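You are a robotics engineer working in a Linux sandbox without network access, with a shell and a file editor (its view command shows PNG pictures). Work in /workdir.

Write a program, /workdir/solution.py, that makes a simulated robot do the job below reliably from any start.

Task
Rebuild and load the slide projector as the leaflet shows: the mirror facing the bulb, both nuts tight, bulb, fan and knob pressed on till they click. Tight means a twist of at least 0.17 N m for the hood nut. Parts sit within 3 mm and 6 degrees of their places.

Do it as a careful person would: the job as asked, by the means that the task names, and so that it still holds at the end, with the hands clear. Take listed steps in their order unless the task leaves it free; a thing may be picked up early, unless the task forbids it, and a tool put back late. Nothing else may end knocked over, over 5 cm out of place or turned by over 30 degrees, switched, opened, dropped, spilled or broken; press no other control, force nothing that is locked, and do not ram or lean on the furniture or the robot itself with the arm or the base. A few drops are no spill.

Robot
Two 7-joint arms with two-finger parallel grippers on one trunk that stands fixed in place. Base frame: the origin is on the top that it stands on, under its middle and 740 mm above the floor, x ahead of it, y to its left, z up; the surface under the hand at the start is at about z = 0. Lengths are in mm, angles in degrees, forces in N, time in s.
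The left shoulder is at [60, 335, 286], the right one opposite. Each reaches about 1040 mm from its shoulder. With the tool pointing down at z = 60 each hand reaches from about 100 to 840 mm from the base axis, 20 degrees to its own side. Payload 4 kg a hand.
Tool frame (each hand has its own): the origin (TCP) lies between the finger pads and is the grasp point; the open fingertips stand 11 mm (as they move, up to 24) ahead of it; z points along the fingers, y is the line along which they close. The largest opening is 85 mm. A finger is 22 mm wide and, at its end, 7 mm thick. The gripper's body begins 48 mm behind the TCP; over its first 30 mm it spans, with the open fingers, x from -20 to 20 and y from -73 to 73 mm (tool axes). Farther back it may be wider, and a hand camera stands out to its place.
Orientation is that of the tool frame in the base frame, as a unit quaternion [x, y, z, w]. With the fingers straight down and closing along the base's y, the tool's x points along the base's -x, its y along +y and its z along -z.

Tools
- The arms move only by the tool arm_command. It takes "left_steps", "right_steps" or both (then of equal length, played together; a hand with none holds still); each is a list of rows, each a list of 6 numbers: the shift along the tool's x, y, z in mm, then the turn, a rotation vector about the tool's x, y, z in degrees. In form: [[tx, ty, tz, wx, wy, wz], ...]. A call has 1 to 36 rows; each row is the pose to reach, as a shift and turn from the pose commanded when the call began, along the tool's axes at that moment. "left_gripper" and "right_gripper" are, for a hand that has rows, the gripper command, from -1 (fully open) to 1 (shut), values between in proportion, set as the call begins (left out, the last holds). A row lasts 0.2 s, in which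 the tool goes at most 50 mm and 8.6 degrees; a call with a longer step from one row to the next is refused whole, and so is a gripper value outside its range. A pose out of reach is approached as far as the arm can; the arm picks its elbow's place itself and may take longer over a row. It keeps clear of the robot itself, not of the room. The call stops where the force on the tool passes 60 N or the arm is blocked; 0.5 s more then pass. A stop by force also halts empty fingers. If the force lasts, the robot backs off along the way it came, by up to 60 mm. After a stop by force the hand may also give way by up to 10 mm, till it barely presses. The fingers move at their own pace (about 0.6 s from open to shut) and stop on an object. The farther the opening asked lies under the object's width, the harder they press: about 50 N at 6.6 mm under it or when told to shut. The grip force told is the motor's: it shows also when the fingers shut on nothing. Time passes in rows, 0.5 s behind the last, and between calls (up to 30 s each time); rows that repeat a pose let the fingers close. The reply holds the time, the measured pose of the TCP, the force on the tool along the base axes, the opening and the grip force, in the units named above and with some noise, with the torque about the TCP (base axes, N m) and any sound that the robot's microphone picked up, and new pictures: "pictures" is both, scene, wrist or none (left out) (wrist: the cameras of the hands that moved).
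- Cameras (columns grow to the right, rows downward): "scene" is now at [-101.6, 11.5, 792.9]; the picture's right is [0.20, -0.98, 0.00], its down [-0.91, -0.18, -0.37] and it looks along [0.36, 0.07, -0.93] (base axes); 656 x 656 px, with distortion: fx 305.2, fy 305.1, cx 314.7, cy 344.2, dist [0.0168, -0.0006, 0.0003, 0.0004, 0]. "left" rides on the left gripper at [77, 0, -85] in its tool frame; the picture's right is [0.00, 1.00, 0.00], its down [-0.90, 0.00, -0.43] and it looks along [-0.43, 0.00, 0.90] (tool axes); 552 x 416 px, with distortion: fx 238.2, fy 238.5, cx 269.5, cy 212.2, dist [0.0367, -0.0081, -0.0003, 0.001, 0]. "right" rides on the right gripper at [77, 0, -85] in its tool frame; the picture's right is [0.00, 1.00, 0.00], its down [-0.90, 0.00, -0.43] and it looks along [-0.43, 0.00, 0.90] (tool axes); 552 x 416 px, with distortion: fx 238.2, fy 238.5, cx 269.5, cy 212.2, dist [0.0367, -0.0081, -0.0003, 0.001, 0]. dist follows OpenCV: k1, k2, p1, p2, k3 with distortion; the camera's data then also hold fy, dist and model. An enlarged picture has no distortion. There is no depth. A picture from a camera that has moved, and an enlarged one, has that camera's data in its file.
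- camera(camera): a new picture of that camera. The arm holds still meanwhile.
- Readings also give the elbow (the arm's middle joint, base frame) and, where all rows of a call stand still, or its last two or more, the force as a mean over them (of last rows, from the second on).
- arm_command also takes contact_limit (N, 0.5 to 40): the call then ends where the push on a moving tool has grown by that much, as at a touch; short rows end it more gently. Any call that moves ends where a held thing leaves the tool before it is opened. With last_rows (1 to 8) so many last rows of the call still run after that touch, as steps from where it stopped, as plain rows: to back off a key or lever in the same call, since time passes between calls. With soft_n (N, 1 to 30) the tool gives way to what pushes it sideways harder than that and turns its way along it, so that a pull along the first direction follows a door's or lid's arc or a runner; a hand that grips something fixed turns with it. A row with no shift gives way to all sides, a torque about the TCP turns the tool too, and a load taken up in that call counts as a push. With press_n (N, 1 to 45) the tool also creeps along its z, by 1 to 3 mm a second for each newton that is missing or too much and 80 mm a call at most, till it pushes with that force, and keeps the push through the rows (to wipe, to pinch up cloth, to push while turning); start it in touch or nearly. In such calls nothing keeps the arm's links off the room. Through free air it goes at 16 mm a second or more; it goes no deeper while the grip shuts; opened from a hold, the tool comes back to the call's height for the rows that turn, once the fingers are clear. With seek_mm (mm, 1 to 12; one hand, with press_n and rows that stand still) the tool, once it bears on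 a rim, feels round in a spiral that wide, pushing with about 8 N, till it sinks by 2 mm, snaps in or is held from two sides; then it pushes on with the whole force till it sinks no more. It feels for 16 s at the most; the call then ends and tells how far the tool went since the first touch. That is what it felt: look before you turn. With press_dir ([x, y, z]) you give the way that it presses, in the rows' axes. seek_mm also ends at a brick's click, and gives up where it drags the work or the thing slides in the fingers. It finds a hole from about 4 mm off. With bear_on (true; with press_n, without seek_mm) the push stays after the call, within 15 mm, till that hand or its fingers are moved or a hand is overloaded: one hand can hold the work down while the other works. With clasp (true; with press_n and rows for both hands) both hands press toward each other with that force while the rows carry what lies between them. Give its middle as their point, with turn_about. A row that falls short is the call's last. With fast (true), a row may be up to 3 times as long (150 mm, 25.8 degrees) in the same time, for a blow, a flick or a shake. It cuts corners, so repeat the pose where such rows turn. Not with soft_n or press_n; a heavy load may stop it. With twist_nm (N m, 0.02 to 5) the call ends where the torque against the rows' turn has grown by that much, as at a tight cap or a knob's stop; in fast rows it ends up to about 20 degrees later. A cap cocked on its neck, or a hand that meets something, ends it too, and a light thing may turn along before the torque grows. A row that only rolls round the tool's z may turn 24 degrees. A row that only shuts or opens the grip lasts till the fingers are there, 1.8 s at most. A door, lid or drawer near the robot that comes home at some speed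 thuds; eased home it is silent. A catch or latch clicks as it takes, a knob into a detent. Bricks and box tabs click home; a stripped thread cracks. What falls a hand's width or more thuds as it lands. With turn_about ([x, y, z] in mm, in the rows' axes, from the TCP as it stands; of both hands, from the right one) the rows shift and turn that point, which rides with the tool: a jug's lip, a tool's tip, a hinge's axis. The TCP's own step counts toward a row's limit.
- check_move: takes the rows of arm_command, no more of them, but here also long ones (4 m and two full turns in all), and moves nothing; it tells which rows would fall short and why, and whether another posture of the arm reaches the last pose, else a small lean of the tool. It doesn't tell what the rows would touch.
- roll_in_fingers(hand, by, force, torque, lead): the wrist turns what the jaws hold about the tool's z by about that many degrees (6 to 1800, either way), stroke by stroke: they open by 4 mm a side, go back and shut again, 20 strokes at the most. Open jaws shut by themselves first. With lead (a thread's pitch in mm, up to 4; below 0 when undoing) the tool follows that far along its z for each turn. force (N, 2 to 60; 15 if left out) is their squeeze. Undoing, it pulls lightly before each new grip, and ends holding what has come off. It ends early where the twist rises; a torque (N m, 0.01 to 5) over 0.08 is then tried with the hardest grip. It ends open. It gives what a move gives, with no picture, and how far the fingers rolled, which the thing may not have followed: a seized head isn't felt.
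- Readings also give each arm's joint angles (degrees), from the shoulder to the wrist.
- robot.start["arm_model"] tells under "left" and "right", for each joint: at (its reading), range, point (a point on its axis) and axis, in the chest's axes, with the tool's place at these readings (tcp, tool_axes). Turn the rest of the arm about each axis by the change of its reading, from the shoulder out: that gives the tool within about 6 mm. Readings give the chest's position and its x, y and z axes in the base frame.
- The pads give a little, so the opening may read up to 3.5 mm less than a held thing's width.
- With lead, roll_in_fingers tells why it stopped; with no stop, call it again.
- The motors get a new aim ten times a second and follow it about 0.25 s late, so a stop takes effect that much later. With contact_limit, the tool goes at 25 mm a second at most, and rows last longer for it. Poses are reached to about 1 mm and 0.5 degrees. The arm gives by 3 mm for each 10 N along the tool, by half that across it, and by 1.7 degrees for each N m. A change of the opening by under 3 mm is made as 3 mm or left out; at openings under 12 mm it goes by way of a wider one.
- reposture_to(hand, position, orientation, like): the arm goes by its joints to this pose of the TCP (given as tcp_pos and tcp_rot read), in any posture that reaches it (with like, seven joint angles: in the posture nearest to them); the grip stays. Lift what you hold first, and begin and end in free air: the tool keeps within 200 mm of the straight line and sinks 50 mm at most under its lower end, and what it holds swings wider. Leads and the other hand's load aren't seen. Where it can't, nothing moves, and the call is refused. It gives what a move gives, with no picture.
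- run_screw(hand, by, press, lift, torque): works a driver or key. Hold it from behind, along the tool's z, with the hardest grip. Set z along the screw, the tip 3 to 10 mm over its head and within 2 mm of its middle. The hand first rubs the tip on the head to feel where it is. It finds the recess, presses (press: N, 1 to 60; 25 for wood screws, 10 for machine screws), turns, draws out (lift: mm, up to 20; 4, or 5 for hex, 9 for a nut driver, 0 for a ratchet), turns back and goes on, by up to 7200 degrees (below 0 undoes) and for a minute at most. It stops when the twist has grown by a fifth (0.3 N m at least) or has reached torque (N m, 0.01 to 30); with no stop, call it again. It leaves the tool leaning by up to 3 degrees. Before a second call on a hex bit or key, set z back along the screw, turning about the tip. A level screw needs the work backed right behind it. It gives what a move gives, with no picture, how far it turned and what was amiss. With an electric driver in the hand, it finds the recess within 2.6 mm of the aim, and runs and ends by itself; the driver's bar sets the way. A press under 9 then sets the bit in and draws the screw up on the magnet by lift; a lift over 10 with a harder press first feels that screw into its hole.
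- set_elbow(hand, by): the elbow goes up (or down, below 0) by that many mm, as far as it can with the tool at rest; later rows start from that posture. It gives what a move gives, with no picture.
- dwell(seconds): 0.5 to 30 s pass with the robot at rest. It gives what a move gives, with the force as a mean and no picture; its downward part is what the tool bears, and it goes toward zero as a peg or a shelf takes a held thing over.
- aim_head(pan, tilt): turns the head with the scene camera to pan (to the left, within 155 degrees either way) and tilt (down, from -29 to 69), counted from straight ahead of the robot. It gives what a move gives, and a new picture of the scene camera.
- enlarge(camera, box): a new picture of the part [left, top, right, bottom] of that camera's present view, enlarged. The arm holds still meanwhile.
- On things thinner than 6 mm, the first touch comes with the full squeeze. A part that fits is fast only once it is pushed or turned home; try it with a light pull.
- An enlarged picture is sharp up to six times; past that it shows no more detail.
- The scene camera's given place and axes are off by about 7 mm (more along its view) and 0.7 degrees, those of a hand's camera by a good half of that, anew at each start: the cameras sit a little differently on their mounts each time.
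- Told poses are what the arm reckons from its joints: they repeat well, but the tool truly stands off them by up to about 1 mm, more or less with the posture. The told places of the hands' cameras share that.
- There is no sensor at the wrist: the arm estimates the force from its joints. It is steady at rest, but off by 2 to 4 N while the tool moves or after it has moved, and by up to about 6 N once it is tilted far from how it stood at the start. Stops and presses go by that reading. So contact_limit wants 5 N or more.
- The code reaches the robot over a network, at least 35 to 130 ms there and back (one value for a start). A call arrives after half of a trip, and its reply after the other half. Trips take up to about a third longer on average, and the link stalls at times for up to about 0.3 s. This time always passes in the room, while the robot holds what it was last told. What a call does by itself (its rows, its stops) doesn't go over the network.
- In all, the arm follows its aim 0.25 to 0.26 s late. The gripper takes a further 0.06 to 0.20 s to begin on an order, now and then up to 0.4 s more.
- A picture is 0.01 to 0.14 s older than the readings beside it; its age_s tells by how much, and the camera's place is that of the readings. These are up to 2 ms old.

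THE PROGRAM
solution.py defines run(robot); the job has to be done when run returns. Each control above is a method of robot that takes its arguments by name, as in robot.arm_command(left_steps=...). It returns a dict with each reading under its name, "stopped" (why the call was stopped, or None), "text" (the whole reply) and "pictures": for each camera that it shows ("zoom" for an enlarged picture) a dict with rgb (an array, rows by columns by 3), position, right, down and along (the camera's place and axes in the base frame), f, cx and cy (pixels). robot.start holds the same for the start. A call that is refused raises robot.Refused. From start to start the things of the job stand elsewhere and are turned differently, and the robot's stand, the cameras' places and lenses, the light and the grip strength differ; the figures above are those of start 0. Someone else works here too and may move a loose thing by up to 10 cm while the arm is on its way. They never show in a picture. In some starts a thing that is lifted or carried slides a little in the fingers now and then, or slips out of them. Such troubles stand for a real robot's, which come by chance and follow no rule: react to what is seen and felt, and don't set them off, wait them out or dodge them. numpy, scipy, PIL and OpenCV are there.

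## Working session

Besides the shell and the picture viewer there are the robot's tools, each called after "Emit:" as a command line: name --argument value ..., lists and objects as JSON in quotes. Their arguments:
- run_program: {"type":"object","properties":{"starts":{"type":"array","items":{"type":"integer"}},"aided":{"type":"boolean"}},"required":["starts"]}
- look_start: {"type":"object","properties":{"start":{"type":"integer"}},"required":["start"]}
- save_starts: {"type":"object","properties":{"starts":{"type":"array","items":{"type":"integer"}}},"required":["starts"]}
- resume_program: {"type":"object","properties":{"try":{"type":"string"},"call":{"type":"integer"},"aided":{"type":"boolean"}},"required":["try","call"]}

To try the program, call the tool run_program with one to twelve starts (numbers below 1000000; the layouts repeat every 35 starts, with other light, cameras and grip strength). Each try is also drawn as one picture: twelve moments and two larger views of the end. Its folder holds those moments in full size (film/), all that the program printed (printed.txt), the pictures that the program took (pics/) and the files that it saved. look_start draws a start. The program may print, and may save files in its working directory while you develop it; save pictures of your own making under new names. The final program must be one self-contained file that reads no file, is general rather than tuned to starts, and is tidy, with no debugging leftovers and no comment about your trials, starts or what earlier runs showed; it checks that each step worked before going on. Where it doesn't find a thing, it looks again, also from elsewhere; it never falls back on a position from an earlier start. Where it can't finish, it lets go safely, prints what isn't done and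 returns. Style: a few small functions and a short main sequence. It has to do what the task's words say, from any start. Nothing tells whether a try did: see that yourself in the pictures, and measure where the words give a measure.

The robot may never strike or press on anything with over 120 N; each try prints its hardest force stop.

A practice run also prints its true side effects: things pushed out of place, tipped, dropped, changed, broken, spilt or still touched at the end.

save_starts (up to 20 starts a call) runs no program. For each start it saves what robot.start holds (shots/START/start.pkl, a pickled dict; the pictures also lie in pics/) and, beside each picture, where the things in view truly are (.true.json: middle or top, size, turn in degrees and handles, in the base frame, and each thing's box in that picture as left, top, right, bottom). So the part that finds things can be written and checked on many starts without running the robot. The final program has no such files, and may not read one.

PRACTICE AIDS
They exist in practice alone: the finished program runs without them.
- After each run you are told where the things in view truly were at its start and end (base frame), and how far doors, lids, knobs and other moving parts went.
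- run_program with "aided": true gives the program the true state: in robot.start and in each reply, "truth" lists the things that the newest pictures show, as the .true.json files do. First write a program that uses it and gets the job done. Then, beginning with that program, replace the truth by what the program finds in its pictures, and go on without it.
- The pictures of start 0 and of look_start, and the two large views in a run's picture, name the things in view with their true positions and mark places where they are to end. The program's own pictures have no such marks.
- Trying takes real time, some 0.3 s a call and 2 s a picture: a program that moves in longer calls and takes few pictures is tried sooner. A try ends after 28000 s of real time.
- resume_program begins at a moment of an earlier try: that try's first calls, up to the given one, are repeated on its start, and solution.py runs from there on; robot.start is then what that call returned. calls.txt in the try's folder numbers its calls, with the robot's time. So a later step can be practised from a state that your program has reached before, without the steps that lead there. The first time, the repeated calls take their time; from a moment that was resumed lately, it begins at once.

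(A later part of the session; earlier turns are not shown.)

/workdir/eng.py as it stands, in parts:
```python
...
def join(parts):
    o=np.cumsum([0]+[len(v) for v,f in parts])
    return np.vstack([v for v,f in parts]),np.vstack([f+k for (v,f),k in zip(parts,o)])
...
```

```bash
cd /workdir && cat src/f_job.py
```

```text
# ---------------------------------------------------------------- looking

NUDGES = [shift(*nudge) for nudge in [(0, 0), *3.6 * circle(6), *2 * circle(6)[:, ::-1]]]


class Lookout:
    """The two arms, moving their cameras over the table."""

    def __init__(self, robot):
        self.arms, self.table = (Arm(robot, 'left', 1), Arm(robot, 'right', -1)), Table()

    def load(self, arm):
        return [thing for thing in self.table.known() if thing.base is arm]

    def go(self, arm, goal, **options):
        """Swing one arm to goal, or as near above it as is clear, with the other one out of its way."""
        relief = self.table.relief(self.arms)
        for each in self.arms:
            if each is not arm or arm.twisted(110) and not self.load(arm):
                each.park(relief)
        load = [apply(part.local, np.r_[part.shape.corners, part.shape.scatter(600)[0]]) for part in self.load(arm)]
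        arm.swing(goal, relief, load, min([45] + [part.pace for part in self.load(arm)]), **options)

    def survey(self):
        """Pictures of the whole table from both hands, from slightly different places each time."""
        pictures = []
        for arm in self.arms:
            own = []
            for x, y, yaw in ((380, 450, 90), (380, 30, 90), (330, 200, 0)):
                tool = down(180 + yaw * arm.side, 9)
                eye = [x, y * arm.side, 500] + RANDOM.uniform(-25, 25, 3) * [1, 1, 0]
                self.go(arm, at(eye - apply(tool, CAMERA[:3, 3]), tool), opening=85)
                own += [arm.enlarge([left, 0, left + 331, 250]) for left in (0, 221)]
            if arm.mat is None:
                arm.mat = mat_tone(own)
            pictures += own
        return pictures

    def views(self, arm, point, distance, turns, tilts, relief):
        """Reachable poses from which the camera sees point above the fingers, each with its strain."""
        way, found = point - shoulder(arm.side), []
        for turned, tilt in itertools.product(turns, tilts):
            tool = down(np.degrees(np.arctan2(way[1], way[0])) + 180 + turned, tilt)
            tool = at(point - apply(tool @ CAMERA, [0, -.34 * distance, .94 * distance]), tool)
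            strain = arm.strain(tool, 85, relief)
            if strain < np.inf and relief.clearance(apply(tool, hand_points(85)), 15) > 15:
                sight = np.linspace(point, apply(tool, CAMERA[:3, 3]), 60)[5:]
                found.append((strain + 5 * (relief.clearance(sight, 0) < 0), tool))
        return found

    def look_round(self, point, distance, but=()):
        """Pictures of what lies round a point, from three sides."""
        relief = self.table.relief([*self.arms, *but])
        choices = {arm: self.views(arm, point, distance, range(-120, 121, 30), (-30, -15, 0, 15, 30), relief) for arm in self.arms}
        arm = max(choices, key=lambda arm: sum(1 / 9 + (strain < 6) for strain, _ in choices[arm]) + 6 * (arm.off(arm.rest) > 20))
        if len(choices[arm]) < 3:
            return self.look_round(point, distance + 50, but) if distance < 420 else self.survey()
        pictures, seen = [], [np.array([0, 0, -9])]
        for _ in range(3):
            _, tool = max(choices[arm], key=lambda view: min(.7, *(norm(view[1][:3, 2] - way) for way in seen))
                          - view[0] / 25 - arm.off(view[1]) / 1000)
            self.go(arm, tool, opening=85)
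            pictures.append(arm.enlarge([104, 0, 435, 250]))
            seen.append(tool[:3, 2])
        return pictures

    def calibrate(self, arm):
        """Find how the camera sits on its hand, from views all round the projector's body. Tells whether that worked."""
        body, pictures, relief = self.table.body, [], self.table.relief([])
        for turned, distance, tilt in ((-100, 400, 10), (-100, 250, -10), (0, 330, 25), (0, 250, 0), (100, 250, 10), (100, 400, -10)):
            views = self.views(arm, apply(body.pose, [0, 0, 50]), distance, [turned], [tilt, -tilt, tilt + 15, tilt - 15], relief)
            for _, tool in views[:1]:
                self.go(arm, tool)
                pictures.append(arm.enlarge([104, 0, 435, 250]))
        share, eye, pose = best(fit_camera(body.pose @ flip, pictures) for flip in EITHER_WAY)
        log('calibrate', arm.name, len(pictures), share, untwist(inv(CAMERA) @ eye), pose)  #dev
        if share > .45 and len(pictures) > 2:
            arm.eye = eye
            body.put(pose)
        return arm.eye is eye

    def get_ready(self):
        """Calibrate the cameras and find all things."""
        table = self.table
        for arm in self.arms:
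            arm.reposture(arm.rest)
        for _ in range(3):
            pictures = self.survey()
            table.measure_mat(pictures)
            for thing in (table.body, table.leaflet):
                thing.put(table.find(thing, pictures)[1])
            if all(self.calibrate(arm) for arm in self.arms[::-1]):
                break
        else:
            raise Trouble('the projector is not clearly seen')
        table.take_stock(pictures, table.loose[1:])
        for thing in table.loose:
            if thing.local is None:
                self.locate(thing, pictures, needed=bool(thing.grips) or thing in table.racks)
        for thing in (table.mirror, table.hood):
            self.locate(thing, trust=0)

    def locate(self, thing, overview=None, trust=TRUST, needed=True):
        """Find a thing anew, by a close look where it should be or where a look at the whole table shows it."""
        aim, distance = None if thing.local is None else thing.middle, 230 + np.ptp(thing.shape.corners) / 2
        for least in (.8, .7, .7, .6, .5):
            pictures = self.look_round(aim, distance, [thing]) if aim is not None else overview or self.survey()
            merit, pose = self.table.find(thing, pictures, bool(thing.grips))
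            seen, overview = apply(pose, thing.shape.corners.mean(0)), None
            away = np.inf if aim is None else norm(seen - aim)
            log('locate', thing.name, merit, away, pose, pictures=pictures, shape=thing.shape, pose=pose)  #dev
            if away < 90 and self.table.accept(thing, merit, pose, pictures, least, trust):
                return
            aim = seen if merit > .55 or merit > .3 and away > 15 else None
        if needed:
            raise Trouble(f'the {thing.name} is not to be seen', thing)

    def refit(self, thing, picture):
        """Correct the pose of a thing by a picture from close by."""
        self.table.expect([picture], [thing])
        shape = self.table.figure(thing)
        merit, pose = best(judge(shape, nudge @ thing.pose, [picture], [4, 4, .5, .1, .1, 6], (6, 4, 3, 2, 1.5, 1)) for nudge in NUDGES[:7])
        log('refit', thing.name, merit, pose[:3, 3] - thing.pose[:3, 3], untwist(pose @ inv(thing.pose))[3:], picture=picture, shape=shape, pose=pose)  #dev
        if merit < .5:
            raise Trouble(f'the {thing.name} is not where it was', thing)
        thing.put(pose, thing.base)

    def pin(self, thing, pictures, rise=1):
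        """Correct the pose of the body, the magazine or a rack by close pictures, first with all that is joined to it."""
        root = thing.base or thing
        self.table.expect(pictures, [root])
        start, figure = at([*root.pose[:2, 3], 0], root.pose), self.table.figure(root)
        fits = [level(figure, start @ nudge, pictures, rise) for nudge in NUDGES]
        merit, pose = best((share - norm((pose - start)[:3, 3]) / 30, pose) for share, pose in fits)
        log('there', root.name, merit, untwist(inv(start) @ pose)[[0, 1, 2, 5]])  #dev
        if merit < .25:
            raise Trouble(f'the {root.name} is not where it was', root)
        root.put(pose)
        if thing.base:
            thing.local = self.table.seats[thing].local
        for picture in pictures:
            picture.expect([other.shape.moved(other.pose) for other in self.table.known() if other is not thing])
        share, pose = level(thing.shape, thing.pose, pictures, rise)
        log('pin', thing.name, share, untwist(inv(thing.pose) @ pose)[[0, 1, 2, 5]], pictures=pictures, shape=thing.shape, pose=pose)  #dev
        thing.put(pose, thing.base)

    def sight(self, arm, grip, part, seat):
        """See how the part sits in the fingers, where it may have slid or turned, and where its seat is."""
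        grip.check(arm.opening)
        picture = arm.enlarge([117, 105, 422, 335])
        self.table.expect([picture], [part])
        merit, pose = fit_held(part, arm.pose @ shift(z=fingertip(grip.width) - 5), picture)
        log('held', part.name, merit, untwist(inv(arm.pose) @ pose @ inv(part.local)), picture=picture, shape=part.shape, pose=pose)  #dev
        if merit < .38:
            raise Trouble('it does not show in the fingers')
        part.put(pose, arm)
        truth(part, arm)  #dev
        if seat.base:
            self.pin(seat.base, [picture], 1 if seat.upright else .03)

    def inspect(self, arm, part):
        """See that a part just let go is in its seat."""
        self.go(arm, shift(z=25) @ arm.pose)
        picture = arm.enlarge([117, 80, 422, 310])
        self.table.expect([picture], [part])
        merit, _ = judge(part.shape, part.pose, [picture], [1, 1, 1, .5, .5, .5], (2, 1.5, 1, .7))
        log('inspect', part.name, merit, (_ - part.pose)[:3, 3], picture=picture, shape=part.shape, pose=_)  #dev
        truth(part, arm)  #dev
        if merit < .5:
            raise Trouble(f'the {part.name} does not show in its place', self.table.body)


def fit_held(part, pads, picture):
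    """The merit and the pose of the best match for a part between the pads, looking farther afield if need be."""
    def fit(x, z, turned, doubt):
        start = twist([x, 0, z, 0, turned, 0]) @ held
        step, share = align(part.shape, [picture], lambda step, picture: picture.view @ pads @ twist(step) @ start,
                            [1.5, .5, 1.5, 1, 3, 1], (2, 1.5, 1, .7))
        pose, change = pads @ twist(step) @ start, untwist(twist(step) @ start @ inv(held))
        doubt += norm(change / np.repeat([80, 250], 3))
        return share + likeness(part.shape, pose[None], [picture], 300, True)[0] / 2 - doubt, pose

    held = inv(pads) @ part.pose
    fits = [fit(*-pads[2, [0, 2]] * slid, turned, .1 * bool(turned)) for slid in (0, 2.5, 5, 8, 11) for turned in (0, 6, -6, 13, -13)]
    if best(fits)[0] < .85:
        fits += [fit(*change, .15) for change in RANDOM.normal(size=(200, 3)) * [6, 6, 18]]
    return best(fits)


def fit_camera(pose, pictures):
    """The share of edges found, the camera's pose on its hand and the body's pose that explain pictures of the body."""
    eye = CAMERA
    for shape, reaches in ((BASE + FITTINGS, (20, 14, 10, 7, 5, 3)), (FITTINGS, (3, 2, 1.5, 1.2, 1.2))):
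        x, share = align(shape, pictures, lambda x, picture: inv(picture.tool @ eye @ twist(x[:6])) @ pose @ twist([*x[6:9], 0, 0, x[9]]),
                         [3, 3, 10, .5, .5, .5, 10, 10, 1, 3], reaches)
        eye, pose = eye @ twist(x[:6]), pose @ twist([*x[6:9], 0, 0, x[9]])
    return share, eye, pose


# ---------------------------------------------------------------- taking and placing

DETOUR, HOPELESS = 5, 60
PUSHES = grips(0, 20, (0, 22), (0, 15, -15), range(0, 360, 30))
RIM_PUSHES = [grip for tilt, rim in ((90, 35), (102, 40), (115, 44))
              for grip in grips(30, 6, (rim, rim + 22), both_ways(tilt), range(0, 360, 90))]


class Fitter(Lookout):
    """The two arms, putting parts in their seats."""

    def __init__(self, robot):
        super().__init__(robot)
        self.misses, self.source = Counter(), None

    def strains(self, part, pose, relief, spare):
        """For each arm, grip and spin, the strain of holding the part at pose with the fingers open by spare."""
        return np.array([[[arm.strain(pose @ spin @ grip.tool, grip.opening(spare), relief) for spin in part.spins]
                          for grip in part.grips] for arm in self.arms])

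    def plan(self, part):
        """The first leg of a part's easiest way to its seat, if there is one: arm, grip, seat to go to and the spin at both ends."""
        relief, home = self.table.relief([part]), self.table.seats[part]
        seats, gaps = [home], [home.short] if home.upright else [home.short, home.entry]
        costs = np.array([[grip.cost + 3 * self.misses[arm, grip] ** 2 for grip in part.grips] for arm in self.arms])
        first = self.strains(part, part.pose, relief, WIDE) + costs[..., None]
        onward = np.max([self.strains(part, home.pose(gap), relief, LOOSE) for gap in gaps], 0, keepdims=True)
        if onward.min() > HOPELESS:
            raise Trouble(f'the place of the {part.name} is out of reach', home.base)
        if first.min() < HOPELESS and (first.min(2) + onward[0].min(2)).min() > DETOUR + 5:
            seats += self.table.stops(part, relief)
            there = np.array([self.strains(part, stop.pose(), relief, WIDE) for stop in seats[1:]]).reshape(-1, *first.shape)
            for _ in range(3):
                further = (there.min(3) + costs + onward.min((0, 3))).min((1, 2))
                onward = np.r_[onward[:1], there + DETOUR + further[:, None, None, None]]
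        total = first.min(2) + onward.min(3)
        seat, arm, grip = np.unravel_index(total.argmin(), total.shape)
        log('plan', part.name, total.min(), first[arm, grip].min(), self.arms[arm].name, grip, seat and (getattr(seats[seat].base, 'name', ''), untwist(seats[seat].pose()).round()))  #dev
        if total.min() < HOPELESS:
            return (self.arms[arm], part.grips[grip], seats[seat],
                    part.spins[first[arm, grip].argmin()], part.spins[onward[seat, arm, grip].argmin()])

    def take(self, arm, grip, part, spin):
        """Look closely at a part, and pick it up."""
        self.go(arm, part.pose @ spin @ grip.tool @ shift(z=-100), opening=grip.opening(WIDE))
        root = part.base if part.base in self.table.racks else part
        self.refit(root, arm.look(apply(root.pose, self.table.figure(root).corners)))
        tool = part.pose @ spin @ grip.tool
        self.go(arm, above(tool, 25))
        arm.creep(above(tool, 25))
        if arm.feel(tool, 8, 5) and arm.off(tool) > 3:
            raise Trouble(f'the fingers met something beside the {part.name}', root)
        arm.grip(0)
        if not grip.holds(arm.opening):
            raise Trouble(f'the {part.name} is not in the fingers', root)
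        seat, base, pose = self.table.seats[part], part.base, part.pose
        held, self.source = inv(arm.pose) @ pose @ spin, arm.pose
        part.base, part.local = arm, shift(y=-(held @ grip.tool)[1, 3]) @ held
        if arm.feel((shift(*seat.way * seat.entry) if base is seat.base else shift(z=30)) @ arm.pose, 14, 3):
            part.fast = True
            arm.move(self.source)
            self.let_go(arm, part, grip.opening(LOOSE), pose, base)
            raise Trouble(f'the {part.name} is stuck', self.table.body)

    def insert(self, arm, grip, part, seat, spin):
        """Bring the held part to a seat by sight and lead it in, aiming a little aside if it doesn't go."""
        def tool(gap, aside=0):
            return seat.pose(gap) @ spin @ inv(part.local) @ shift(x=aside)

        entry, end, clicks = seat.entry, seat.short * seat.upright, arm.clicks
        self.go(arm, shift(z=35) @ tool(entry))
        self.sight(arm, grip, part, seat)
        for aside in (0, 1.3, -1.3):
            turned = norm(untwist(grip.tool @ part.local)[3:])
            if turned > 10 and arm.strain(tool(seat.short), grip.opening(LOOSE), self.table.relief([part])) == np.inf:
                raise Trouble('it has turned too far in the fingers')
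            arm.creep(shift(z=10) @ tool(entry))
            self.sight(arm, grip, part, seat)
            arm.creep(tool(entry, aside))
            sank = self.lead_in(arm, grip, part, seat, tool(seat.short - seat.force * seat.upright, aside))
            gap, part.fast = seat.gap(part.pose), seat.finish == 'click' and arm.clicks > clicks
            log('gap', part.name, gap, (inv(seat.pose()) @ part.pose)[:3, 3], part.fast)  #dev
            entered = end - 7 < gap < (seat.entered if sank else end + 2) and norm((part.pose - seat.pose(gap))[:3, 3]) < 6
            if part.fast or entered or arm.feel(shift(*seat.way * (entry - gap)) @ arm.pose, 14, 5):
                return self.let_go(arm, part, grip.opening(LOOSE), seat.landing(gap), seat.base)
        raise Trouble(f'the {part.name} does not go in', *filter(None, [seat.base]))

    def lead_in(self, arm, grip, part, seat, goal):
        """Move the held part toward goal, feeling round if it keeps landing on a rim. Tells whether it sank into its seat."""
        for _ in range(2):
            arm.feel(goal, seat.force)
            grip.check(arm.opening)
            if seat.gap(part.pose) < seat.entered - 1:
                return True
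        return arm.seek(-seat.way)

    def let_go(self, arm, part, opening, pose, base=None):
        part.put(pose, base)
        arm.grip(opening)
        arm.reach(above(arm.pose, 45), step=8)

    def carry(self, part):
        """Take a part to its seat, or to a stop on its way there."""
        leg = self.plan(part)
        if leg is None:
            return self.drag(part)
        arm, grip, seat, spin, last_spin = leg
        self.misses[arm, grip] += 1
        self.take(arm, grip, part, spin)
        self.insert(arm, grip, part, seat, last_spin)
        self.misses[arm, grip] -= 1
        if seat.base is None:
            self.locate(part)
        elif seat.holds(part) and not part.fast:
            self.inspect(arm, part)

    def easiest(self, part, frames, ways):
        """The arm and the first pose of its tool for the least awkward of these grips, given in a frame that moves with the part."""
        relief = self.table.relief([part])
        costs = {arm: (arm.off(arm.rest) < 20) + 4 * self.misses[arm, part] ** 2 for arm in self.arms}
        options = [(max(arm.strain(frame @ grip.tool, grip.opening(WIDE), relief) for frame in frames) + costs[arm],
                    arm, frames[0] @ grip.tool) for arm in self.arms for grip in ways]
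        strain, arm, tool = min(options, key=lambda option: option[0])
        if strain == np.inf:
            raise Trouble(f'the {part.name} is out of reach', self.table.body)
        self.misses[arm, part] += 1
        return arm, tool

    def drag(self, part):
        """Draw a loose part that can't be taken where it lies to a better spot close by, with shut fingers on its top."""
        def awkward(way):
            blocked = min(relief.clearance(points + way[:3, 3] * share, 0) for share in (.3, .6, 1)) < -2
            strain = self.strains(part, way @ part.pose, relief, WIDE).min() + arm.strain(way @ tool, 0, relief)
            there = apply(way, points)[:, :2]
            room = min(relief.room(there).min(), 60, np.min([there - self.table.low, self.table.high - there]) - 50)
            return 100 * blocked + min(strain, HOPELESS) - min(room / 10, 2 * room) + RANDOM.uniform(0, 8)

        self.misses.clear()
        if part.base is not None:
            raise Trouble(f'the {part.name} is out of reach', self.table.body)
        relief, points = self.table.relief([part]), apply(part.pose, part.shape.scatter(400)[0])
        top = max(points, key=lambda point: point[2] - norm((point - part.middle)[:2]) / 3)
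        arm, tool = self.easiest(part, [at(top)], grips(0, 5, (0, 22), LEANS, range(0, 360, 30)))
        way = min((shift(*way) for way in 45 * circle(12)), key=awkward)
        log('drag', part.name, arm.name, tool, way)  #dev
        self.go(arm, shift(z=15) @ tool, opening=0)
        arm.feel(shift(z=-15) @ tool, 6)
        arm.move(way @ arm.pose, step=3, press_n=6, press_dir=(-arm.pose[2, :3]).tolist())
        arm.reach(shift(z=60) @ arm.pose, step=8)
        self.locate(part)

    def press(self, part):
        """Push a part home with shut fingers, harder each time till it clicks or is there."""
        seat = self.table.seats[part]
        arm, tool = self.easiest(part, [part.pose @ shift(z=part.shape.corners[:, 2].max())], PUSHES)
        before, clicks = seat.gap(part.pose), arm.clicks
        self.go(arm, shift(z=60) @ tool, opening=0)
        arm.creep(shift(z=16) @ tool)
        for force, step in ((16, 2), (30, 2), (40, 5))[:3 if seat.finish else 1]:
            arm.feel(shift(z=-before - force) @ tool, force, step)
            gap = before + (arm.pose - tool)[2, 3]
            log('press', force, gap, arm.clicks - clicks)  #dev
            if arm.clicks > clicks or gap < 1.5 and seat.finish != 'click':
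                break
        part.fast = arm.clicks > clicks or abs(gap) < 2 and seat.finish != 'click'
        part.put(seat.pose(gap * (gap > 2 and not part.fast)), seat.base)
        arm.reach(shift(z=30) @ tool, step=10)
        if gap < -5 or not seat.holds(part):
            raise Trouble(f'the {part.name} does not go home', self.table.body)

    def slide(self, lens):
        """Push the lens on into its tube till it bears, with a finger at each side of its rim."""
        seat = self.table.seats[lens]
        before = seat.gap(lens.pose)
        arm, tool = self.easiest(lens, [seat.pose(gap) for gap in (before + 6, 0)], RIM_PUSHES)
        self.go(arm, shift(z=40) @ tool, opening=30)
        arm.creep(shift(z=40) @ tool, tool)
        bears = arm.feel(shift(*seat.way * -(before + 24)) @ tool, 9)
        gap = before + 6 + (arm.pose - tool)[:3, 3] @ seat.way
        lens.fast = bool(bears) and abs(gap) < 5
        log('slide', before, gap, arm.name, tool[:3, 2] @ seat.way, tool[2, 1])  #dev
        lens.put(seat.pose(0 if lens.fast else max(gap, 0)), seat.base)
        arm.reach(*(shift(*seat.way * 5 + [0, 0, rise]) @ arm.pose for rise in (0, 45)), step=8)
        if gap < -5:
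            raise Trouble('the lens was not where the fingers pushed', seat.base)

    def tighten(self, nut):
        """Run a nut down its stud till it is tight, centring the hand anew for each spell of turning."""
        seat = self.table.seats[nut]
        arm, tool = self.easiest(nut, [seat.pose()], grips(24.5, 11, (6.5, 30), [0], range(0, 360, 15)))
        gap, start = seat.gap(nut.pose), shift(z=20) @ tool
        self.go(arm, start, opening=34)
        arm.creep(start)
        for _ in range(5):
            arm.creep(at(tool[:3, 3], arm.pose))
            arm.call('roll_in_fingers', hand=arm.name, by=1800, force=15, torque=.24, lead=PITCH)
            gap -= arm.reply['fingers rolled'] / 360 * PITCH
            if arm.reply['stopped']:
                break
        log('tighten', gap, arm.reply['stopped'])  #dev
        nut.fast = 'torque asked' in str(arm.reply['stopped']) and gap < 3
        nut.put(seat.pose(0 if nut.fast else max(gap, 0)), seat.base)
        arm.reach(shift(z=30) @ arm.pose, step=8)
        if not nut.fast:
            raise Trouble(f'the {nut.name} is not tight')

    def free_hands(self):
        """Set down what a hand still holds where it came from, and raise both hands."""
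        for arm in self.arms:
            for part in self.load(arm):
                if arm.opening > 1:
                    with suppress(Trouble):
                        self.go(arm, self.source)
                    with suppress(Trouble):
                        arm.feel(at([*arm.pose[:2, 3], 0], arm.pose), 8)
                part.put(shift(z=-self.table.relief([part]).clearance(apply(part.pose, part.shape.corners), 0)) @ part.pose)
            if arm.off(arm.rest) > 20:
                arm.grip(min(max(arm.opening + 7, 12.5), 85))
                arm.move(shift(z=np.clip(220 - arm.pose[2, 3], 1, 150)) @ arm.pose, step=15)

    def install(self, *parts):
        for part in parts:
            self.bring_home(part)

    def bring_home(self, part, doubtful=()):
        """Bring a part into its seat for good, looking again and trying anew after each mishap."""
        seat, presses = self.table.seats[part], 0
        for _ in range(20):
            try:
                if doubtful:
                    self.free_hands()
                    for thing in dict.fromkeys(doubtful):
                        self.locate(thing)
                    doubtful = ()
                if seat.holds(part):
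                    return
                if part.base is not seat.base or presses == 2:
                    presses = 0
                    self.carry(part)
                elif seat.finish == 'twist':
                    self.tighten(part)
                else:
                    presses += 1
                    (self.slide if seat.finish == 'slide' else self.press)(part)
            except Trouble as trouble:
                print(f'{part.name}: {trouble}')
                log('trouble', part.name, trouble, [thing.name for thing in trouble.things])  #dev
                doubtful = *trouble.things, part
        raise Trouble(f'the {part.name} is not in its place')

    def review(self, *parts):
        """Look over parts that were put in, and put right what has come out or stands the wrong way round."""
        for _ in range(2):
            pictures = self.look_round(np.mean([part.middle for part in parts], 0), 280)
            with suppress(Trouble):
                self.pin(self.table.seats[parts[-1]].base, pictures)
            doubtful = [part for part in parts if not self.table.confirm(part, pictures)]
            log('review', [part.name for part in doubtful], pictures=pictures)  #dev
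            if not doubtful:
                return
            for part in doubtful:
                self.bring_home(part, [self.table.body, part])

    def stand_down(self):
        with suppress(Trouble):
            self.free_hands()
        for arm in self.arms:
            with suppress(Trouble):
                arm.park(self.table.relief(self.arms))
```

```bash
cd /workdir && sed -n 960,1025p solution.py; cat src/g_main.py; python3 - <<'EOF'
L=[l.split() for l in open('runs/052_start298/calls.txt')]
t0=0; out=[]
for n,t,_,name in L:
    t=float(t); out.append(f"{n}{ {'arm_command':'a','enlarge':'E','reposture_to':'R','roll_in_fingers':'ROLL','set_elbow':'el'}[name]}:{t-t0:.1f}"); t0=t
print(' '.join(out))
EOF
```

```text
        self.pose[:3, :3] = Rotation.from_quat(rotation).as_matrix()
        self.clicks += any(line.startswith('heard') and ('snap' in line or 'click' in line) for line in reply['text'].splitlines())

    def call(self, control, **arguments):
        try:
            self.read(getattr(self.robot, control)(**arguments))
        except self.robot.Refused as refusal:
            raise Trouble(f'{control} was refused: {refusal}')

    def reposture(self, pose):
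        self.call('reposture_to', hand=self.name, position=pose[:3, 3].tolist(), like=joints(self.side, pose).clip(-170, 170).tolist(),
                  orientation=Rotation.from_matrix(pose[:3, :3]).as_quat().tolist())

    def rows(self, rows, opening=None, **options):
        """Play rows. Gives the reason if they were stopped."""
        if opening is not None:
            options[f'{self.name}_gripper'] = float(np.clip(1 - opening / 42.5, -1, 1))
        self.call('arm_command', **{f'{self.name}_steps': np.array(rows).tolist()}, **options)
        if 'left the tool' in str(self.reply['stopped']):
            raise Trouble('it slipped out of the fingers')
        return self.reply['stopped']

    def move(self, *poses, step=45, **options):
        """Go through poses on straight lines, sinking slowly near the table. Gives the reason if the arm stopped on the way."""
        path = [self.pose]
        for pose in poses:
            start, way = path[-1], untwist(inv(path[-1]) @ pose)
            count = int(max(norm(way[:3]) / step, norm(way[3:]) / 8, (start - pose)[2, 3] / 12 * (pose[2, 3] < 220))) + 1
            path += [start @ twist(way * (i + 1) / count) for i in range(count)]
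        for i in range(1, len(path), 35):
            rows = [untwist(inv(self.pose) @ pose) for pose in path[i:i + 35]]
            if self.rows(rows + rows[-1:], **options):
                return self.reply['stopped']
            if self.off(path[i:i + 35][-1]) > 8:
                self.barred.append(path[-1])
                return 'it fell short'

    def off(self, pose):
        """How far the tool is from pose, in mm or degrees."""
        return abs(untwist(inv(pose) @ self.pose)).max()

    def reach(self, *poses, **options):
        """Like move, where nothing should be in the way."""
        reason = self.move(*poses, **options)
        if reason:
            raise Trouble(f'the {self.name} arm did not get there: {reason}')

    def creep(self, *poses):
        """Like reach, slowly, among things."""
        self.reach(*poses, step=8, contact_limit=10)

    def feel(self, pose, force, step=2):
        """Go toward pose in one call, till the push has grown by force. Tells whether it did."""
        return self.move(pose, step=max(step, norm(pose[:3, 3] - self.pose[:3, 3]) / 34), contact_limit=force)

    def seek(self, way):
        """Feel round for the hole under a part that bears on a rim, and push it in along way. Tells whether it sank."""
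        return 'it sank' in str(self.rows([np.zeros(6)] * 2, press_n=11, seek_mm=4, press_dir=(way @ self.pose[:3, :3]).tolist()))

    def grip(self, opening):
        self.rows([np.zeros(6)] * 3, opening)

    def raise_elbow(self):
        sag = UPPER_ARM * np.diff(np.cos(np.radians([self.angles[1], joints(self.side, self.pose)[1]])))[0]
        if sag > 25:
            self.call('set_elbow', hand=self.name, by=float(sag - 4))


# ---------------------------------------------------------------- the job

def rebuild(fitter):
    """The leaflet's steps, in their order."""
    table = fitter.table
    fitter.install(table.fan, table.bulb, table.mirror)
    fitter.review(table.mirror)
    fitter.install(*table.optics)
    fitter.review(*table.optics)
    fitter.install(table.hood, *table.nuts, table.knob, table.lens, table.magazine)
    table.magazine.spins = STILL  # with slides in it, its way round counts
    fitter.install(*table.slides)
    fitter.review(table.magazine, *table.slides)
    fitter.review(table.knob, table.lens)


def run(robot):
    fitter = Fitter(robot)
    try:
        fitter.get_ready()
        rebuild(fitter)
    except Trouble as trouble:
        left = [part.name for part, seat in fitter.table.seats.items() if not seat.holds(part)]
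        print(f'Stopped, as {trouble}. Not done: {", ".join(left)}.')
    fitter.stand_down()
1R:7.5 2R:6.1 3a:2.5 4a:2.4 5E:0.1 6E:0.0 7a:4.2 8E:0.0 9E:0.1 10a:2.7 11a:2.4 12E:0.1 13E:0.1 14a:3.9 15a:2.6 16a:2.4 17E:0.1 18E:0.1 19a:4.1 20E:0.1 21E:0.0 22a:2.7 23a:2.6 24E:0.1 25E:0.1 26a:12.2 27a:2.4 28E:0.1 29a:3.3 30E:0.1 31a:2.5 32a:2.4 33E:0.0 34a:3.3 35E:0.1 36a:2.5 37a:2.4 38a:2.2 39E:0.1 40a:3.2 41E:0.1 42a:5.7 43a:3.4 44a:5.7 45a:5.6 46E:0.1 47a:2.7 48a:2.4 49E:0.0 50a:2.9 51E:0.1 52a:2.7 53a:2.4 54E:0.1 55a:33.0 56E:0.1 57a:2.5 58a:2.2 59E:0.0 60a:3.5 61E:0.1 62a:7.1 63E:0.0 64a:3.4 65a:2.9 66E:0.1 67a:4.1 68a:4.0 69a:3.8 70E:0.1 71a:14.8 72a:2.6 73E:0.0 74a:3.2 75a:1.0 76a:2.0 77a:1.4 78a:2.7 79a:3.9 80E:0.1 81a:3.8 82E:0.1 83a:4.1 84a:2.2 85a:2.5 86a:1.3 87a:2.0 88a:3.4 89a:2.5 90a:3.4 91a:2.5 92a:1.3 93a:21.7 94E:0.1 95a:3.1 96a:1.1 97a:1.9 98a:1.6 99a:2.8 100a:7.6 101E:0.0 102a:3.5 103E:0.0 104a:2.8 105a:2.5 106a:1.4 107a:1.9 108a:3.8 109E:0.1 110a:3.5 111E:0.1 112a:3.5 113E:0.1 114a:9.4 115a:4.0 116a:5.2 117el:1.8 118E:0.0 119a:2.9 120a:1.1 121a:1.7 122a:1.6 123a:3.0 124a:5.8 125a:5.0 126el:1.6 127E:0.1 128a:4.2 129E:0.1 130a:3.6 131a:2.8 132a:1.4 133a:1.9 134a:4.0 135a:2.6 136a:3.2 137a:2.0 138a:1.6 139a:5.0 140a:8.3 141a:1.2 142E:0.0 143a:3.9 144a:1.0 145a:1.9 146a:1.7 147a:3.0 148a:5.3 149E:0.1 150a:2.6 151E:0.1 152a:1.9 153a:4.1 154a:1.4 155a:2.1 156a:1.6 157E:0.1 158a:6.6 159a:3.3 160a:2.4 161E:0.1 162a:3.7 163a:3.4 164E:0.1 165a:4.3 166E:0.1 167a:7.8 168el:1.7 169E:0.1 170a:3.4 171a:1.0 172a:1.8 173a:1.9 174a:3.0 175a:7.9 176E:0.1 177a:2.6 178E:0.1 179a:2.1 180a:1.9 181a:3.2 182a:1.3 183a:2.0 184a:1.7 185E:0.1 186a:3.3 187a:2.2 188a:2.2 189E:0.0 190a:3.6 191a:0.9 192a:1.8 193a:1.6 194a:2.8 195a:7.4 196E:0.0 197a:4.5 198E:0.1 199a:2.5 200a:3.3 201a:2.0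 202a:2.0 203a:2.2 204a:2.5 205a:3.6 206a:1.6 207a:4.1 208E:0.1 209a:3.5 210a:0.9 211a:2.0 212a:1.6 213a:2.8 214a:6.0 215E:0.1 216a:4.2 217E:0.1 218a:3.6 219a:3.7 220a:1.4 221a:2.0 222a:1.6 223E:0.1 224a:3.5 225E:0.1 226a:4.3 227E:0.1 228a:3.5 229E:0.1 230a:9.2 231a:3.2 232a:3.9 233E:0.0 234a:3.3 235a:1.0 236a:2.0 237a:1.4 238a:2.9 239a:4.4 240a:3.6 241E:0.1 242a:3.9 243E:0.1 244a:2.0 245a:2.1 246a:3.2 247a:1.3 248a:2.0 249a:1.7 250E:0.1 251a:7.9 252a:5.2 253E:0.1 254a:3.3 255a:0.9 256a:1.8 257a:1.6 258a:3.0 259a:8.0 260a:3.6 261E:0.1 262a:2.9 263E:0.0 264a:2.3 265a:1.9 266a:1.4 267a:4.9 268a:1.3 269a:2.0 270a:2.2 271a:1.0 272a:1.6 273ROLL:66.0 274a:1.0 275ROLL:59.8 276a:1.0 277ROLL:53.0 278a:1.5 279a:3.8 280a:2.3 281a:2.4 282E:0.1 283a:3.2 284a:1.0 285a:1.8 286a:1.6 287a:2.8 288a:4.7 289E:0.0 290a:3.5 291E:0.1 292a:3.1 293a:2.0 294a:1.4 295a:2.0 296a:2.5 297a:1.1 298a:1.6 299ROLL:66.7 300a:1.0 301ROLL:71.3 302a:1.0 303ROLL:37.6 304a:1.6 305el:3.1 306a:2.7 307a:2.1 308a:2.2 309R:7.3 310a:5.2 311E:0.1 312a:3.3 313a:1.0 314a:2.0 315a:1.5 316a:2.8 317a:8.0 318E:0.1 319a:2.7 320E:0.1 321a:2.0 322a:2.6 323a:1.4 324a:2.0 325a:2.5 326a:2.6 327a:3.1 328a:2.0 329a:1.6 330a:5.0 331E:0.1 332a:2.9 333a:1.7 334a:1.8 335a:1.3 336a:2.8 337a:4.2 338a:3.8 339E:0.1 340a:3.4 341E:0.1 342a:1.8 343a:4.0 344a:1.4 345a:1.9 346a:1.9 347a:2.6 348a:3.4 349a:2.2 350a:12.8 351E:0.1 352a:3.8 353a:1.0 354a:2.0 355a:1.6 356a:2.7 357a:7.4 358a:7.8 359a:1.4 360E:0.0 361a:2.8 362E:0.0 363a:2.2 364a:2.5 365a:1.3 366a:2.0 367a:3.5 368E:0.0 369a:3.7 370E:0.0 371a:3.1 372E:0.1 373a:12.5 374a:7.2 375E:0.1 376a:3.8 377a:1.0 378a:1.8 379a:1.6 380a:3.0 381a:4.5 382E:0.1 383a:4.4 384E:0.1 385a:2.8 386a:2.3 387a:1.3 388a:2.0 389a:1.7 390E:0.1 391a:7.2 392a:6.4 393E:0.1 394a:3.4 395a:1.0 396a:2.0 397a:1.6 398a:2.7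 399a:6.4 400a:6.4 401E:0.1 402a:4.4 403E:0.1 404a:3.7 405a:4.1 406a:1.4 407a:1.9 408a:1.7 409E:0.1 410a:5.8 411a:4.6 412E:0.1 413a:4.0 414a:0.9 415a:1.8 416a:1.6 417a:2.8 418a:5.1 419a:5.2 420E:0.1 421a:5.5 422E:0.1 423a:4.2 424a:4.0 425a:1.3 426a:2.0 427a:1.7 428E:0.1 429a:5.5 430a:5.2 431E:0.1 432a:3.5 433a:0.9 434a:1.8 435a:1.6 436a:2.8 437a:6.8 438a:6.4 439E:0.0 440a:6.0 441E:0.1 442a:4.7 443a:3.8 444a:1.4 445a:2.0 446a:1.7 447E:0.1 448a:5.9 449a:4.6 450E:0.1 451a:3.6 452a:1.0 453a:2.0 454a:1.3 455a:3.0 456a:5.0 457a:5.2 458E:0.0 459a:5.9 460E:0.1 461a:5.2 462a:3.8 463a:1.3 464a:2.0 465a:1.7 466E:0.1 467a:5.6 468a:4.6 469el:1.5 470E:0.0 471a:3.5 472a:0.9 473a:2.0 474a:1.6 475a:2.8 476a:7.9 477a:4.0 478E:0.1 479a:8.0 480E:0.1 481a:6.1 482a:3.8 483a:1.4 484a:1.9 485a:1.7 486E:0.1 487a:8.4 488E:0.1 489a:3.4 490a:1.0 491a:1.9 492a:1.6 493a:3.0 494a:8.0 495a:2.1 496E:0.1 497a:6.2 498E:0.1 499a:6.8 500a:3.9 501a:1.4 502a:1.9 503a:1.7 504E:0.1 505a:3.5 506a:2.1 507E:0.1 508a:2.7 509a:2.4 510E:0.1 511a:3.1 512E:0.1 513a:18.8 514a:2.9 515E:0.1 516a:2.3 517a:2.2 518E:0.1 519a:3.1 520E:0.0 521a:12.9 522a:1.0 523a:3.4
```

```bash
cd /workdir && cat src/e_arms.py; cat src/z_dev.py | head -80
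```

```text
# ---------------------------------------------------------------- the arms

class Arm:
    """One arm, with its gripper and its camera."""

    def __init__(self, robot, name, side):
        self.robot, self.name, self.side, self.eye, self.mat = robot, name, side, CAMERA, None
        self.rest = at([300, 600 * side, 400], down(180 + 48 * side))
        self.clicks, self.barred = 0, []
        self.read(robot.start)

    def read(self, reply):
        position, rotation, self.opening, self.angles = (
            np.array(reply[f'{self.name}_{key}']) for key in ('tcp_pos', 'tcp_rot', 'opening', 'joint angles'))
        self.pose, self.reply = shift(*position), reply
        self.pose[:3, :3] = Rotation.from_quat(rotation).as_matrix()
        self.clicks += any(line.startswith('heard') and ('snap' in line or 'click' in line) for line in reply['text'].splitlines())

    def call(self, control, **arguments):
        try:
            self.read(getattr(self.robot, control)(**arguments))
        except self.robot.Refused as refusal:
            raise Trouble(f'{control} was refused: {refusal}')

    def reposture(self, pose):
        self.call('reposture_to', hand=self.name, position=pose[:3, 3].tolist(), like=joints(self.side, pose).clip(-170, 170).tolist(),
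                  orientation=Rotation.from_matrix(pose[:3, :3]).as_quat().tolist())

    def rows(self, rows, opening=None, **options):
        """Play rows. Gives the reason if they were stopped."""
        if opening is not None:
            options[f'{self.name}_gripper'] = float(np.clip(1 - opening / 42.5, -1, 1))
        self.call('arm_command', **{f'{self.name}_steps': np.array(rows).tolist()}, **options)
        if 'left the tool' in str(self.reply['stopped']):
            raise Trouble('it slipped out of the fingers')
        return self.reply['stopped']

    def move(self, *poses, step=45, **options):
        """Go through poses on straight lines, sinking slowly near the table. Gives the reason if the arm stopped on the way."""
        path = [self.pose]
        for pose in poses:
            start, way = path[-1], untwist(inv(path[-1]) @ pose)
            count = int(max(norm(way[:3]) / step, norm(way[3:]) / 8, (start - pose)[2, 3] / 12 * (pose[2, 3] < 220))) + 1
            path += [start @ twist(way * (i + 1) / count) for i in range(count)]
        for i in range(1, len(path), 35):
            rows = [untwist(inv(self.pose) @ pose) for pose in path[i:i + 35]]
            if self.rows(rows + rows[-1:], **options):
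                return self.reply['stopped']
            if self.off(path[i:i + 35][-1]) > 8:
                self.barred.append(path[-1])
                return 'it fell short'

    def off(self, pose):
        """How far the tool is from pose, in mm or degrees."""
        return abs(untwist(inv(pose) @ self.pose)).max()

    def reach(self, *poses, **options):
        """Like move, where nothing should be in the way."""
        reason = self.move(*poses, **options)
        if reason:
            raise Trouble(f'the {self.name} arm did not get there: {reason}')

    def creep(self, *poses):
        """Like reach, slowly, among things."""
        self.reach(*poses, step=8, contact_limit=10)

    def feel(self, pose, force, step=2):
        """Go toward pose in one call, till the push has grown by force. Tells whether it did."""
        return self.move(pose, step=max(step, norm(pose[:3, 3] - self.pose[:3, 3]) / 34), contact_limit=force)

    def seek(self, way):
        """Feel round for the hole under a part that bears on a rim, and push it in along way. Tells whether it sank."""
        return 'it sank' in str(self.rows([np.zeros(6)] * 2, press_n=11, seek_mm=4, press_dir=(way @ self.pose[:3, :3]).tolist()))

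    def grip(self, opening):
        self.rows([np.zeros(6)] * 3, opening)

    def raise_elbow(self):
        sag = UPPER_ARM * np.diff(np.cos(np.radians([self.angles[1], joints(self.side, self.pose)[1]])))[0]
        if sag > 25:
            self.call('set_elbow', hand=self.name, by=float(sag - 4))

    def route(self, goal, relief, points, step):
        """Poses that take points of the hand straight up, then low over all things to goal, or as near above it as is clear."""
        def clear(T):
            return T[2, 3] + max(15 - relief.clearance(apply(T, points), 15), 0)

        ends = [at([*T[:2, 3], clear(T)], T) for T in (self.pose, goal)]
        angles = np.array([joints(self.side, T)[4:] for T in ends])
        angles[0, 2] += 360 * round((self.angles[6] - angles[0, 2]) / 360)
        x, y, z = (np.array(ends)[:, :3, 3] - shoulder(self.side)).T
        count = 3 * int(max(1.15 * norm(np.diff([x, y, z])) / step, np.ptp(angles, axis=0).max() / 7)) + 4
        angles = np.linspace(*angles.clip([-90, 12, -170], [90, 114, 170]), count)
        heading, radius, z = np.linspace(*np.c_[np.arctan2(y, x), np.hypot(x, y), z], count).T
        sweep = np.linspace(-.5, .5, count) * min(np.ptp(heading), 2.5)
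        radius = np.maximum(radius * np.cos(sweep[0]) / np.cos(sweep), np.minimum(radius, 330))
        places, end = np.c_[radius * np.cos(heading), radius * np.sin(heading), z] + shoulder(self.side), ends[1][:3, 3]
        for _ in range(3):
            heights = maximum_filter1d([clear(tool_at(self.side, *pair)) for pair in zip(places, angles)], 7)
            places[:, 2] = np.minimum(np.maximum.accumulate(heights), np.maximum.accumulate(heights[::-1])[::-1])
            last = tool_at(self.side, end, angles[-1])
            end = end + [0, 0, clear(last) - last[2, 3]]
        path = [tool_at(self.side, *pair) for pair in (*zip(places[::3], angles[::3]), (end, angles[-1]))]
        return np.array_split([ends[0], *path], int(np.ptp(angles, axis=0).max() / 60) + 1)

    def swing(self, goal, relief, load=(), step=45, **options):
        """Follow the route to goal, piece by piece, since the elbow sinks aside as the wrist turns."""
        points = np.vstack([hand_points(int(max(self.opening, options.get('opening', 0)))), *load])
        for piece in self.route(goal, relief, points, step):
            self.raise_elbow()
            way = [self.pose, *piece]
            reason = self.move(*piece, step=step, **options)
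            if reason:
                self.move(*way[max(np.argmin([self.off(pose) for pose in way]) - 1, 0)::-1], step=step)
                raise Trouble(f'the {self.name} arm did not get there: {reason}')
        self.raise_elbow()

    def twisted(self, limit):
        """Whether the upper arm or the wrist has wound away from its usual posture by more than limit."""
        return abs(self.angles - joints(self.side, self.pose))[[2, 4, 5, 6]].max() > limit

    def park(self, relief):
        """Go to the resting place, into the usual posture; by the joints, from higher up, if there is no other way."""
        if self.off(self.rest) > 20:
            try:
                self.swing(self.rest, relief)
            except Trouble:
                self.move(at([*self.pose[:2, 3], 350], self.pose))
        if self.off(self.rest) > 20 or self.twisted(45):
            self.reposture(self.rest)

    def enlarge(self, box):
        return Picture(self.robot.enlarge(camera=self.name, box=[int(side) for side in box])['pictures']['zoom'], self)

    def look(self, points):
        """An enlarged picture that shows these points."""
        seen = apply(inv(self.pose @ self.eye), points)
        pixels = seen[:, :2] / np.maximum(seen[:, 2:], 1) * 238 + [270, 212]
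        size = np.array([552, 416])
        half = size / 2 * np.clip((np.ptp(pixels, axis=0) / size).max() + .08, .25, .8)
        middle = np.clip((pixels.min(0) + pixels.max(0)) / 2, half, size - half)
        return self.enlarge([*(middle - half), *(middle + half)])

    def strain(self, tool, opening, relief):
        """How awkward it is to lower the hand to this pose; infinite where it can't be done."""
        if abs(tool[2, 1]) > .6 or tool[2, 2] > -.35 or tool[2, 3] - abs(tool[2, 1]) * opening / 2 < 0:
            return np.inf
        own, hand = shoulder(self.side)[:2], np.linspace(*apply(tool, [[0, 0, -HAND], [0, 0, -90]])[:, :2], 10)
        links, camera = np.r_[np.linspace(own, hand[0], 30), hand], apply(tool, [[45, 0, -100]])[:, :2]
        room = min(norm(links - MAST, axis=1).min() - 85, norm(hand - own, axis=1).min() - 120,
                   norm(np.r_[links, links - 100 * tool[:2, 2], camera] - own * [1, -1], axis=1).min() - 125)
        if room < -25 or not 252 < norm(wrist(self.side, tool)) < 727:
            return np.inf
        points = apply(tool, hand_points(int(opening)))
        tight = sum(relief.clearance(points, margin) < -1.5 for margin in relief.MARGINS)
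        if tight == len(relief.MARGINS):
            return np.inf
        raised = shift(z=max(60, 30 - relief.clearance(points, 19))) @ tool
        spans = [norm(wrist(self.side, T)) for T in (tool, raised)]
        swivel, bend, roll = np.transpose([joints(self.side, T)[4:] for T in (tool, raised)])
        bent = (np.sin(np.radians(bend)) * np.cos(np.radians(swivel))).min()
        if max(spans) > 727 or bent < .1 or bend.max() > 114:
            return np.inf
        lean = np.degrees(np.arccos(min(-tool[2, 2], 1)))
        failures = sum(norm((tool - pose)[:3] / [1.2, 1.2, 1.2, 200]) < 1 for pose in self.barred)
        return ((0, .5, 1.5, 4, 8)[tight] + lean / 40 + lean ** 2 / 900 + 12 * abs(tool[2, 1]) + 5 * failures
                + max(abs(roll[0]) - 100, 0) / 15 + abs(roll[0]) / 200 + 30 * (abs(roll).max() > 166) + 12 * max(.35 - bent, 0)
                + max(60 - room, 0) / 15 + max(-room, 0) / 2 + max(280 - min(spans), 0) / 30 + max(max(spans) - 680, 0) / 30)


# ---------------------------------------------------------------- dev harness
import pickle, time, traceback, os, re
np.set_printoptions(suppress=True, precision=2, linewidth=200)
_LOG = open('log.txt', 'w')
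_N = {'calls': 0, 'pics': 0}


def _fmt(a):
    if isinstance(a, np.ndarray) and a.shape == (4, 4): return str(untwist(a).round(1))
    if isinstance(a, (float, np.floating)): return f'{a:.2f}'
    return str(a)


def log(*a, picture=None, pictures=(), shape=None, pose=None):
    tag = ''
    pictures = [picture] if picture is not None else pictures
    if len(pictures):
        _N['pics'] += 1
        os.makedirs('dbg', exist_ok=True)
        name = f"dbg/{_N['pics']:03d}_{a[0]}_{str(a[1]).replace(' ', '_')[:20] if isinstance(a[1], str) else ''}"
        ims = []
        for p in pictures:
            k = 1.5 if len(pictures) == 1 else 1
            im = cv2.resize(p.raw[..., ::-1], None, fx=k, fy=k, interpolation=cv2.INTER_CUBIC)
            if shape is not None:
                pts, _ = outline(p, shape, p.view @ pose)
                for q in (p.pixels(apply(p.view @ pose, pts)) + .5) * k - .5:
                    cv2.circle(im, (int(q[0] * 16), int(q[1] * 16)), int(8 * k), (255, 0, 255), -1, cv2.LINE_AA, 4)
            ims.append(cv2.resize(im, (int(552 * k), int(416 * k))))
        ims += [0 * ims[0]] * (-len(ims) % 3 if len(ims) > 1 else 0)
        cv2.imwrite(name + '.jpg', np.vstack([np.hstack(ims[i:i + 3]) for i in range(0, len(ims), 3)]))
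        pickle.dump(dict(pics=[(p.data, p.tool, p.arm.name, p.opening) for p in pictures], pose=pose, state=_state(_N['bench']), truth=_N.get('truth')), open(name + '.pkl', 'wb'))
        tag = f"[{_N['pics']}]"
    print(*map(_fmt, a), tag, file=_LOG, flush=True)


_init = Picture.__init__
def _init2(self, data, arm):
    _init(self, data, arm); self.raw = data['rgb']; self.data = data; self.opening = arm.opening
Picture.__init__ = _init2


class Spy:
    def __init__(self, robot, calls=0):
        self.robot, self.start, self.Refused = robot, robot.start, robot.Refused
        _N['calls'] = calls

    def __getattr__(self, name):
        def call(**k):
            _N['calls'] += 1
            r = getattr(self.robot, name)(**k)
            if r.get('truth'): _N['truth'] = r['truth']
            if name != 'enlarge':
                h = k.get('hand') or ('left' if 'left_steps' in k else 'right')
                opts = {a: b for a, b in k.items() if not a.endswith('steps') and a not in ('hand', 'position', 'orientation', 'like')}
                rows = k.get(h + '_steps')
                extra = [l for l in r['text'].split('\n') if not re.match(r'(t|left_[\w ]+|right_[\w ]+|chest \w+|head pan, tilt):', l) and 'joints allow' not in l]
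                print(f"   #{_N['calls']} t={r.get('t')} {name} {h} {len(rows) if rows else ''} {np.round(rows[-1], 1) if rows else ''} {opts or ''} -> {r.get(h + '_tcp_pos')} F{r.get(h + '_force')} o{r.get(h + '_opening')} q{np.round(r.get(h + '_joint angles', [])).astype(int)} {extra or ''}", file=_LOG, flush=True)
            return r
        return call


_NAMES = {'rear condenser': 'condenser', 'front condenser': 'condenser', 'rear nut': 'nut', 'front nut': 'nut', 'heat filter': 'filter', 'lens': 'projection', 'hood': 'lamp hood', 'bulb': 'projector bulb', 'magazine': 'slide magazine'}
def truth(part, arm):
    key = _NAMES.get(part.name, part.name.replace(' slide', ' photo'))
    mid = apply(part.pose, (part.shape.corners.min(0) + part.shape.corners.max(0)) / 2)
    c = [t for t in _N.get('truth') or [] if key in t['name']]
    if c:
        t = min(c, key=lambda t: norm(mid - t['centre']))
        log('truth', 'err(tool)', (t['centre'] - mid) @ arm.pose[:3, :3], 'tilt', t.get('tilt'), 'mine', np.degrees(np.arccos(np.clip(part.pose[2, 2], -1, 1))))


def _things(table):
    return [*table.loose, *table.optics, *table.slides]


def _state(bench):
    t = bench.table
```

```bash
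cd /workdir && cat > solution.py <<'EOF'
def run(robot):
    print(robot.start['text'])
    print(robot.camera(camera='scene')['text'][:100])
    robot.camera(camera='left')
    robot.camera(camera='right')
EOF
for d in runs/046_* runs/048_* runs/051_* runs/052_*; do echo $d $(grep reposture $d/calls.txt | awk '{print $1}'); done
```

```text
runs/046_start30 1 2 143 179 423 533
runs/046_start31 1 2 245 289 434
runs/046_start32 1 2 94 236 357 415
runs/046_start33 1 2 36 130
runs/046_start34 1 2 173 248 283 313 548 568
runs/048_start200 1 2 132 308 361 448 533
runs/048_start206 1 2 146 262 311 434
runs/048_start212 1 2 37 79 153 375
runs/048_start218 1 2
runs/048_start224 1 2 295 346 387
runs/048_start230 1 2 75 416
runs/051_start238 1 2 77 460
runs/051_start244 1 2 217 236 332 353 451
runs/051_start250 1 2 82 377
runs/051_start256 1 2 97 178 407 486
runs/051_start262 1 2 123 332 354 398 501
runs/051_start268 1 2 288
runs/052_start274 1 2 143 261 338
runs/052_start280 1 2 126 146 265
runs/052_start286 1 2 37 101 342 515
runs/052_start292 1 2 134
runs/052_start298 1 2 309
runs/052_start304 1 2 129 153 201 371 395
```

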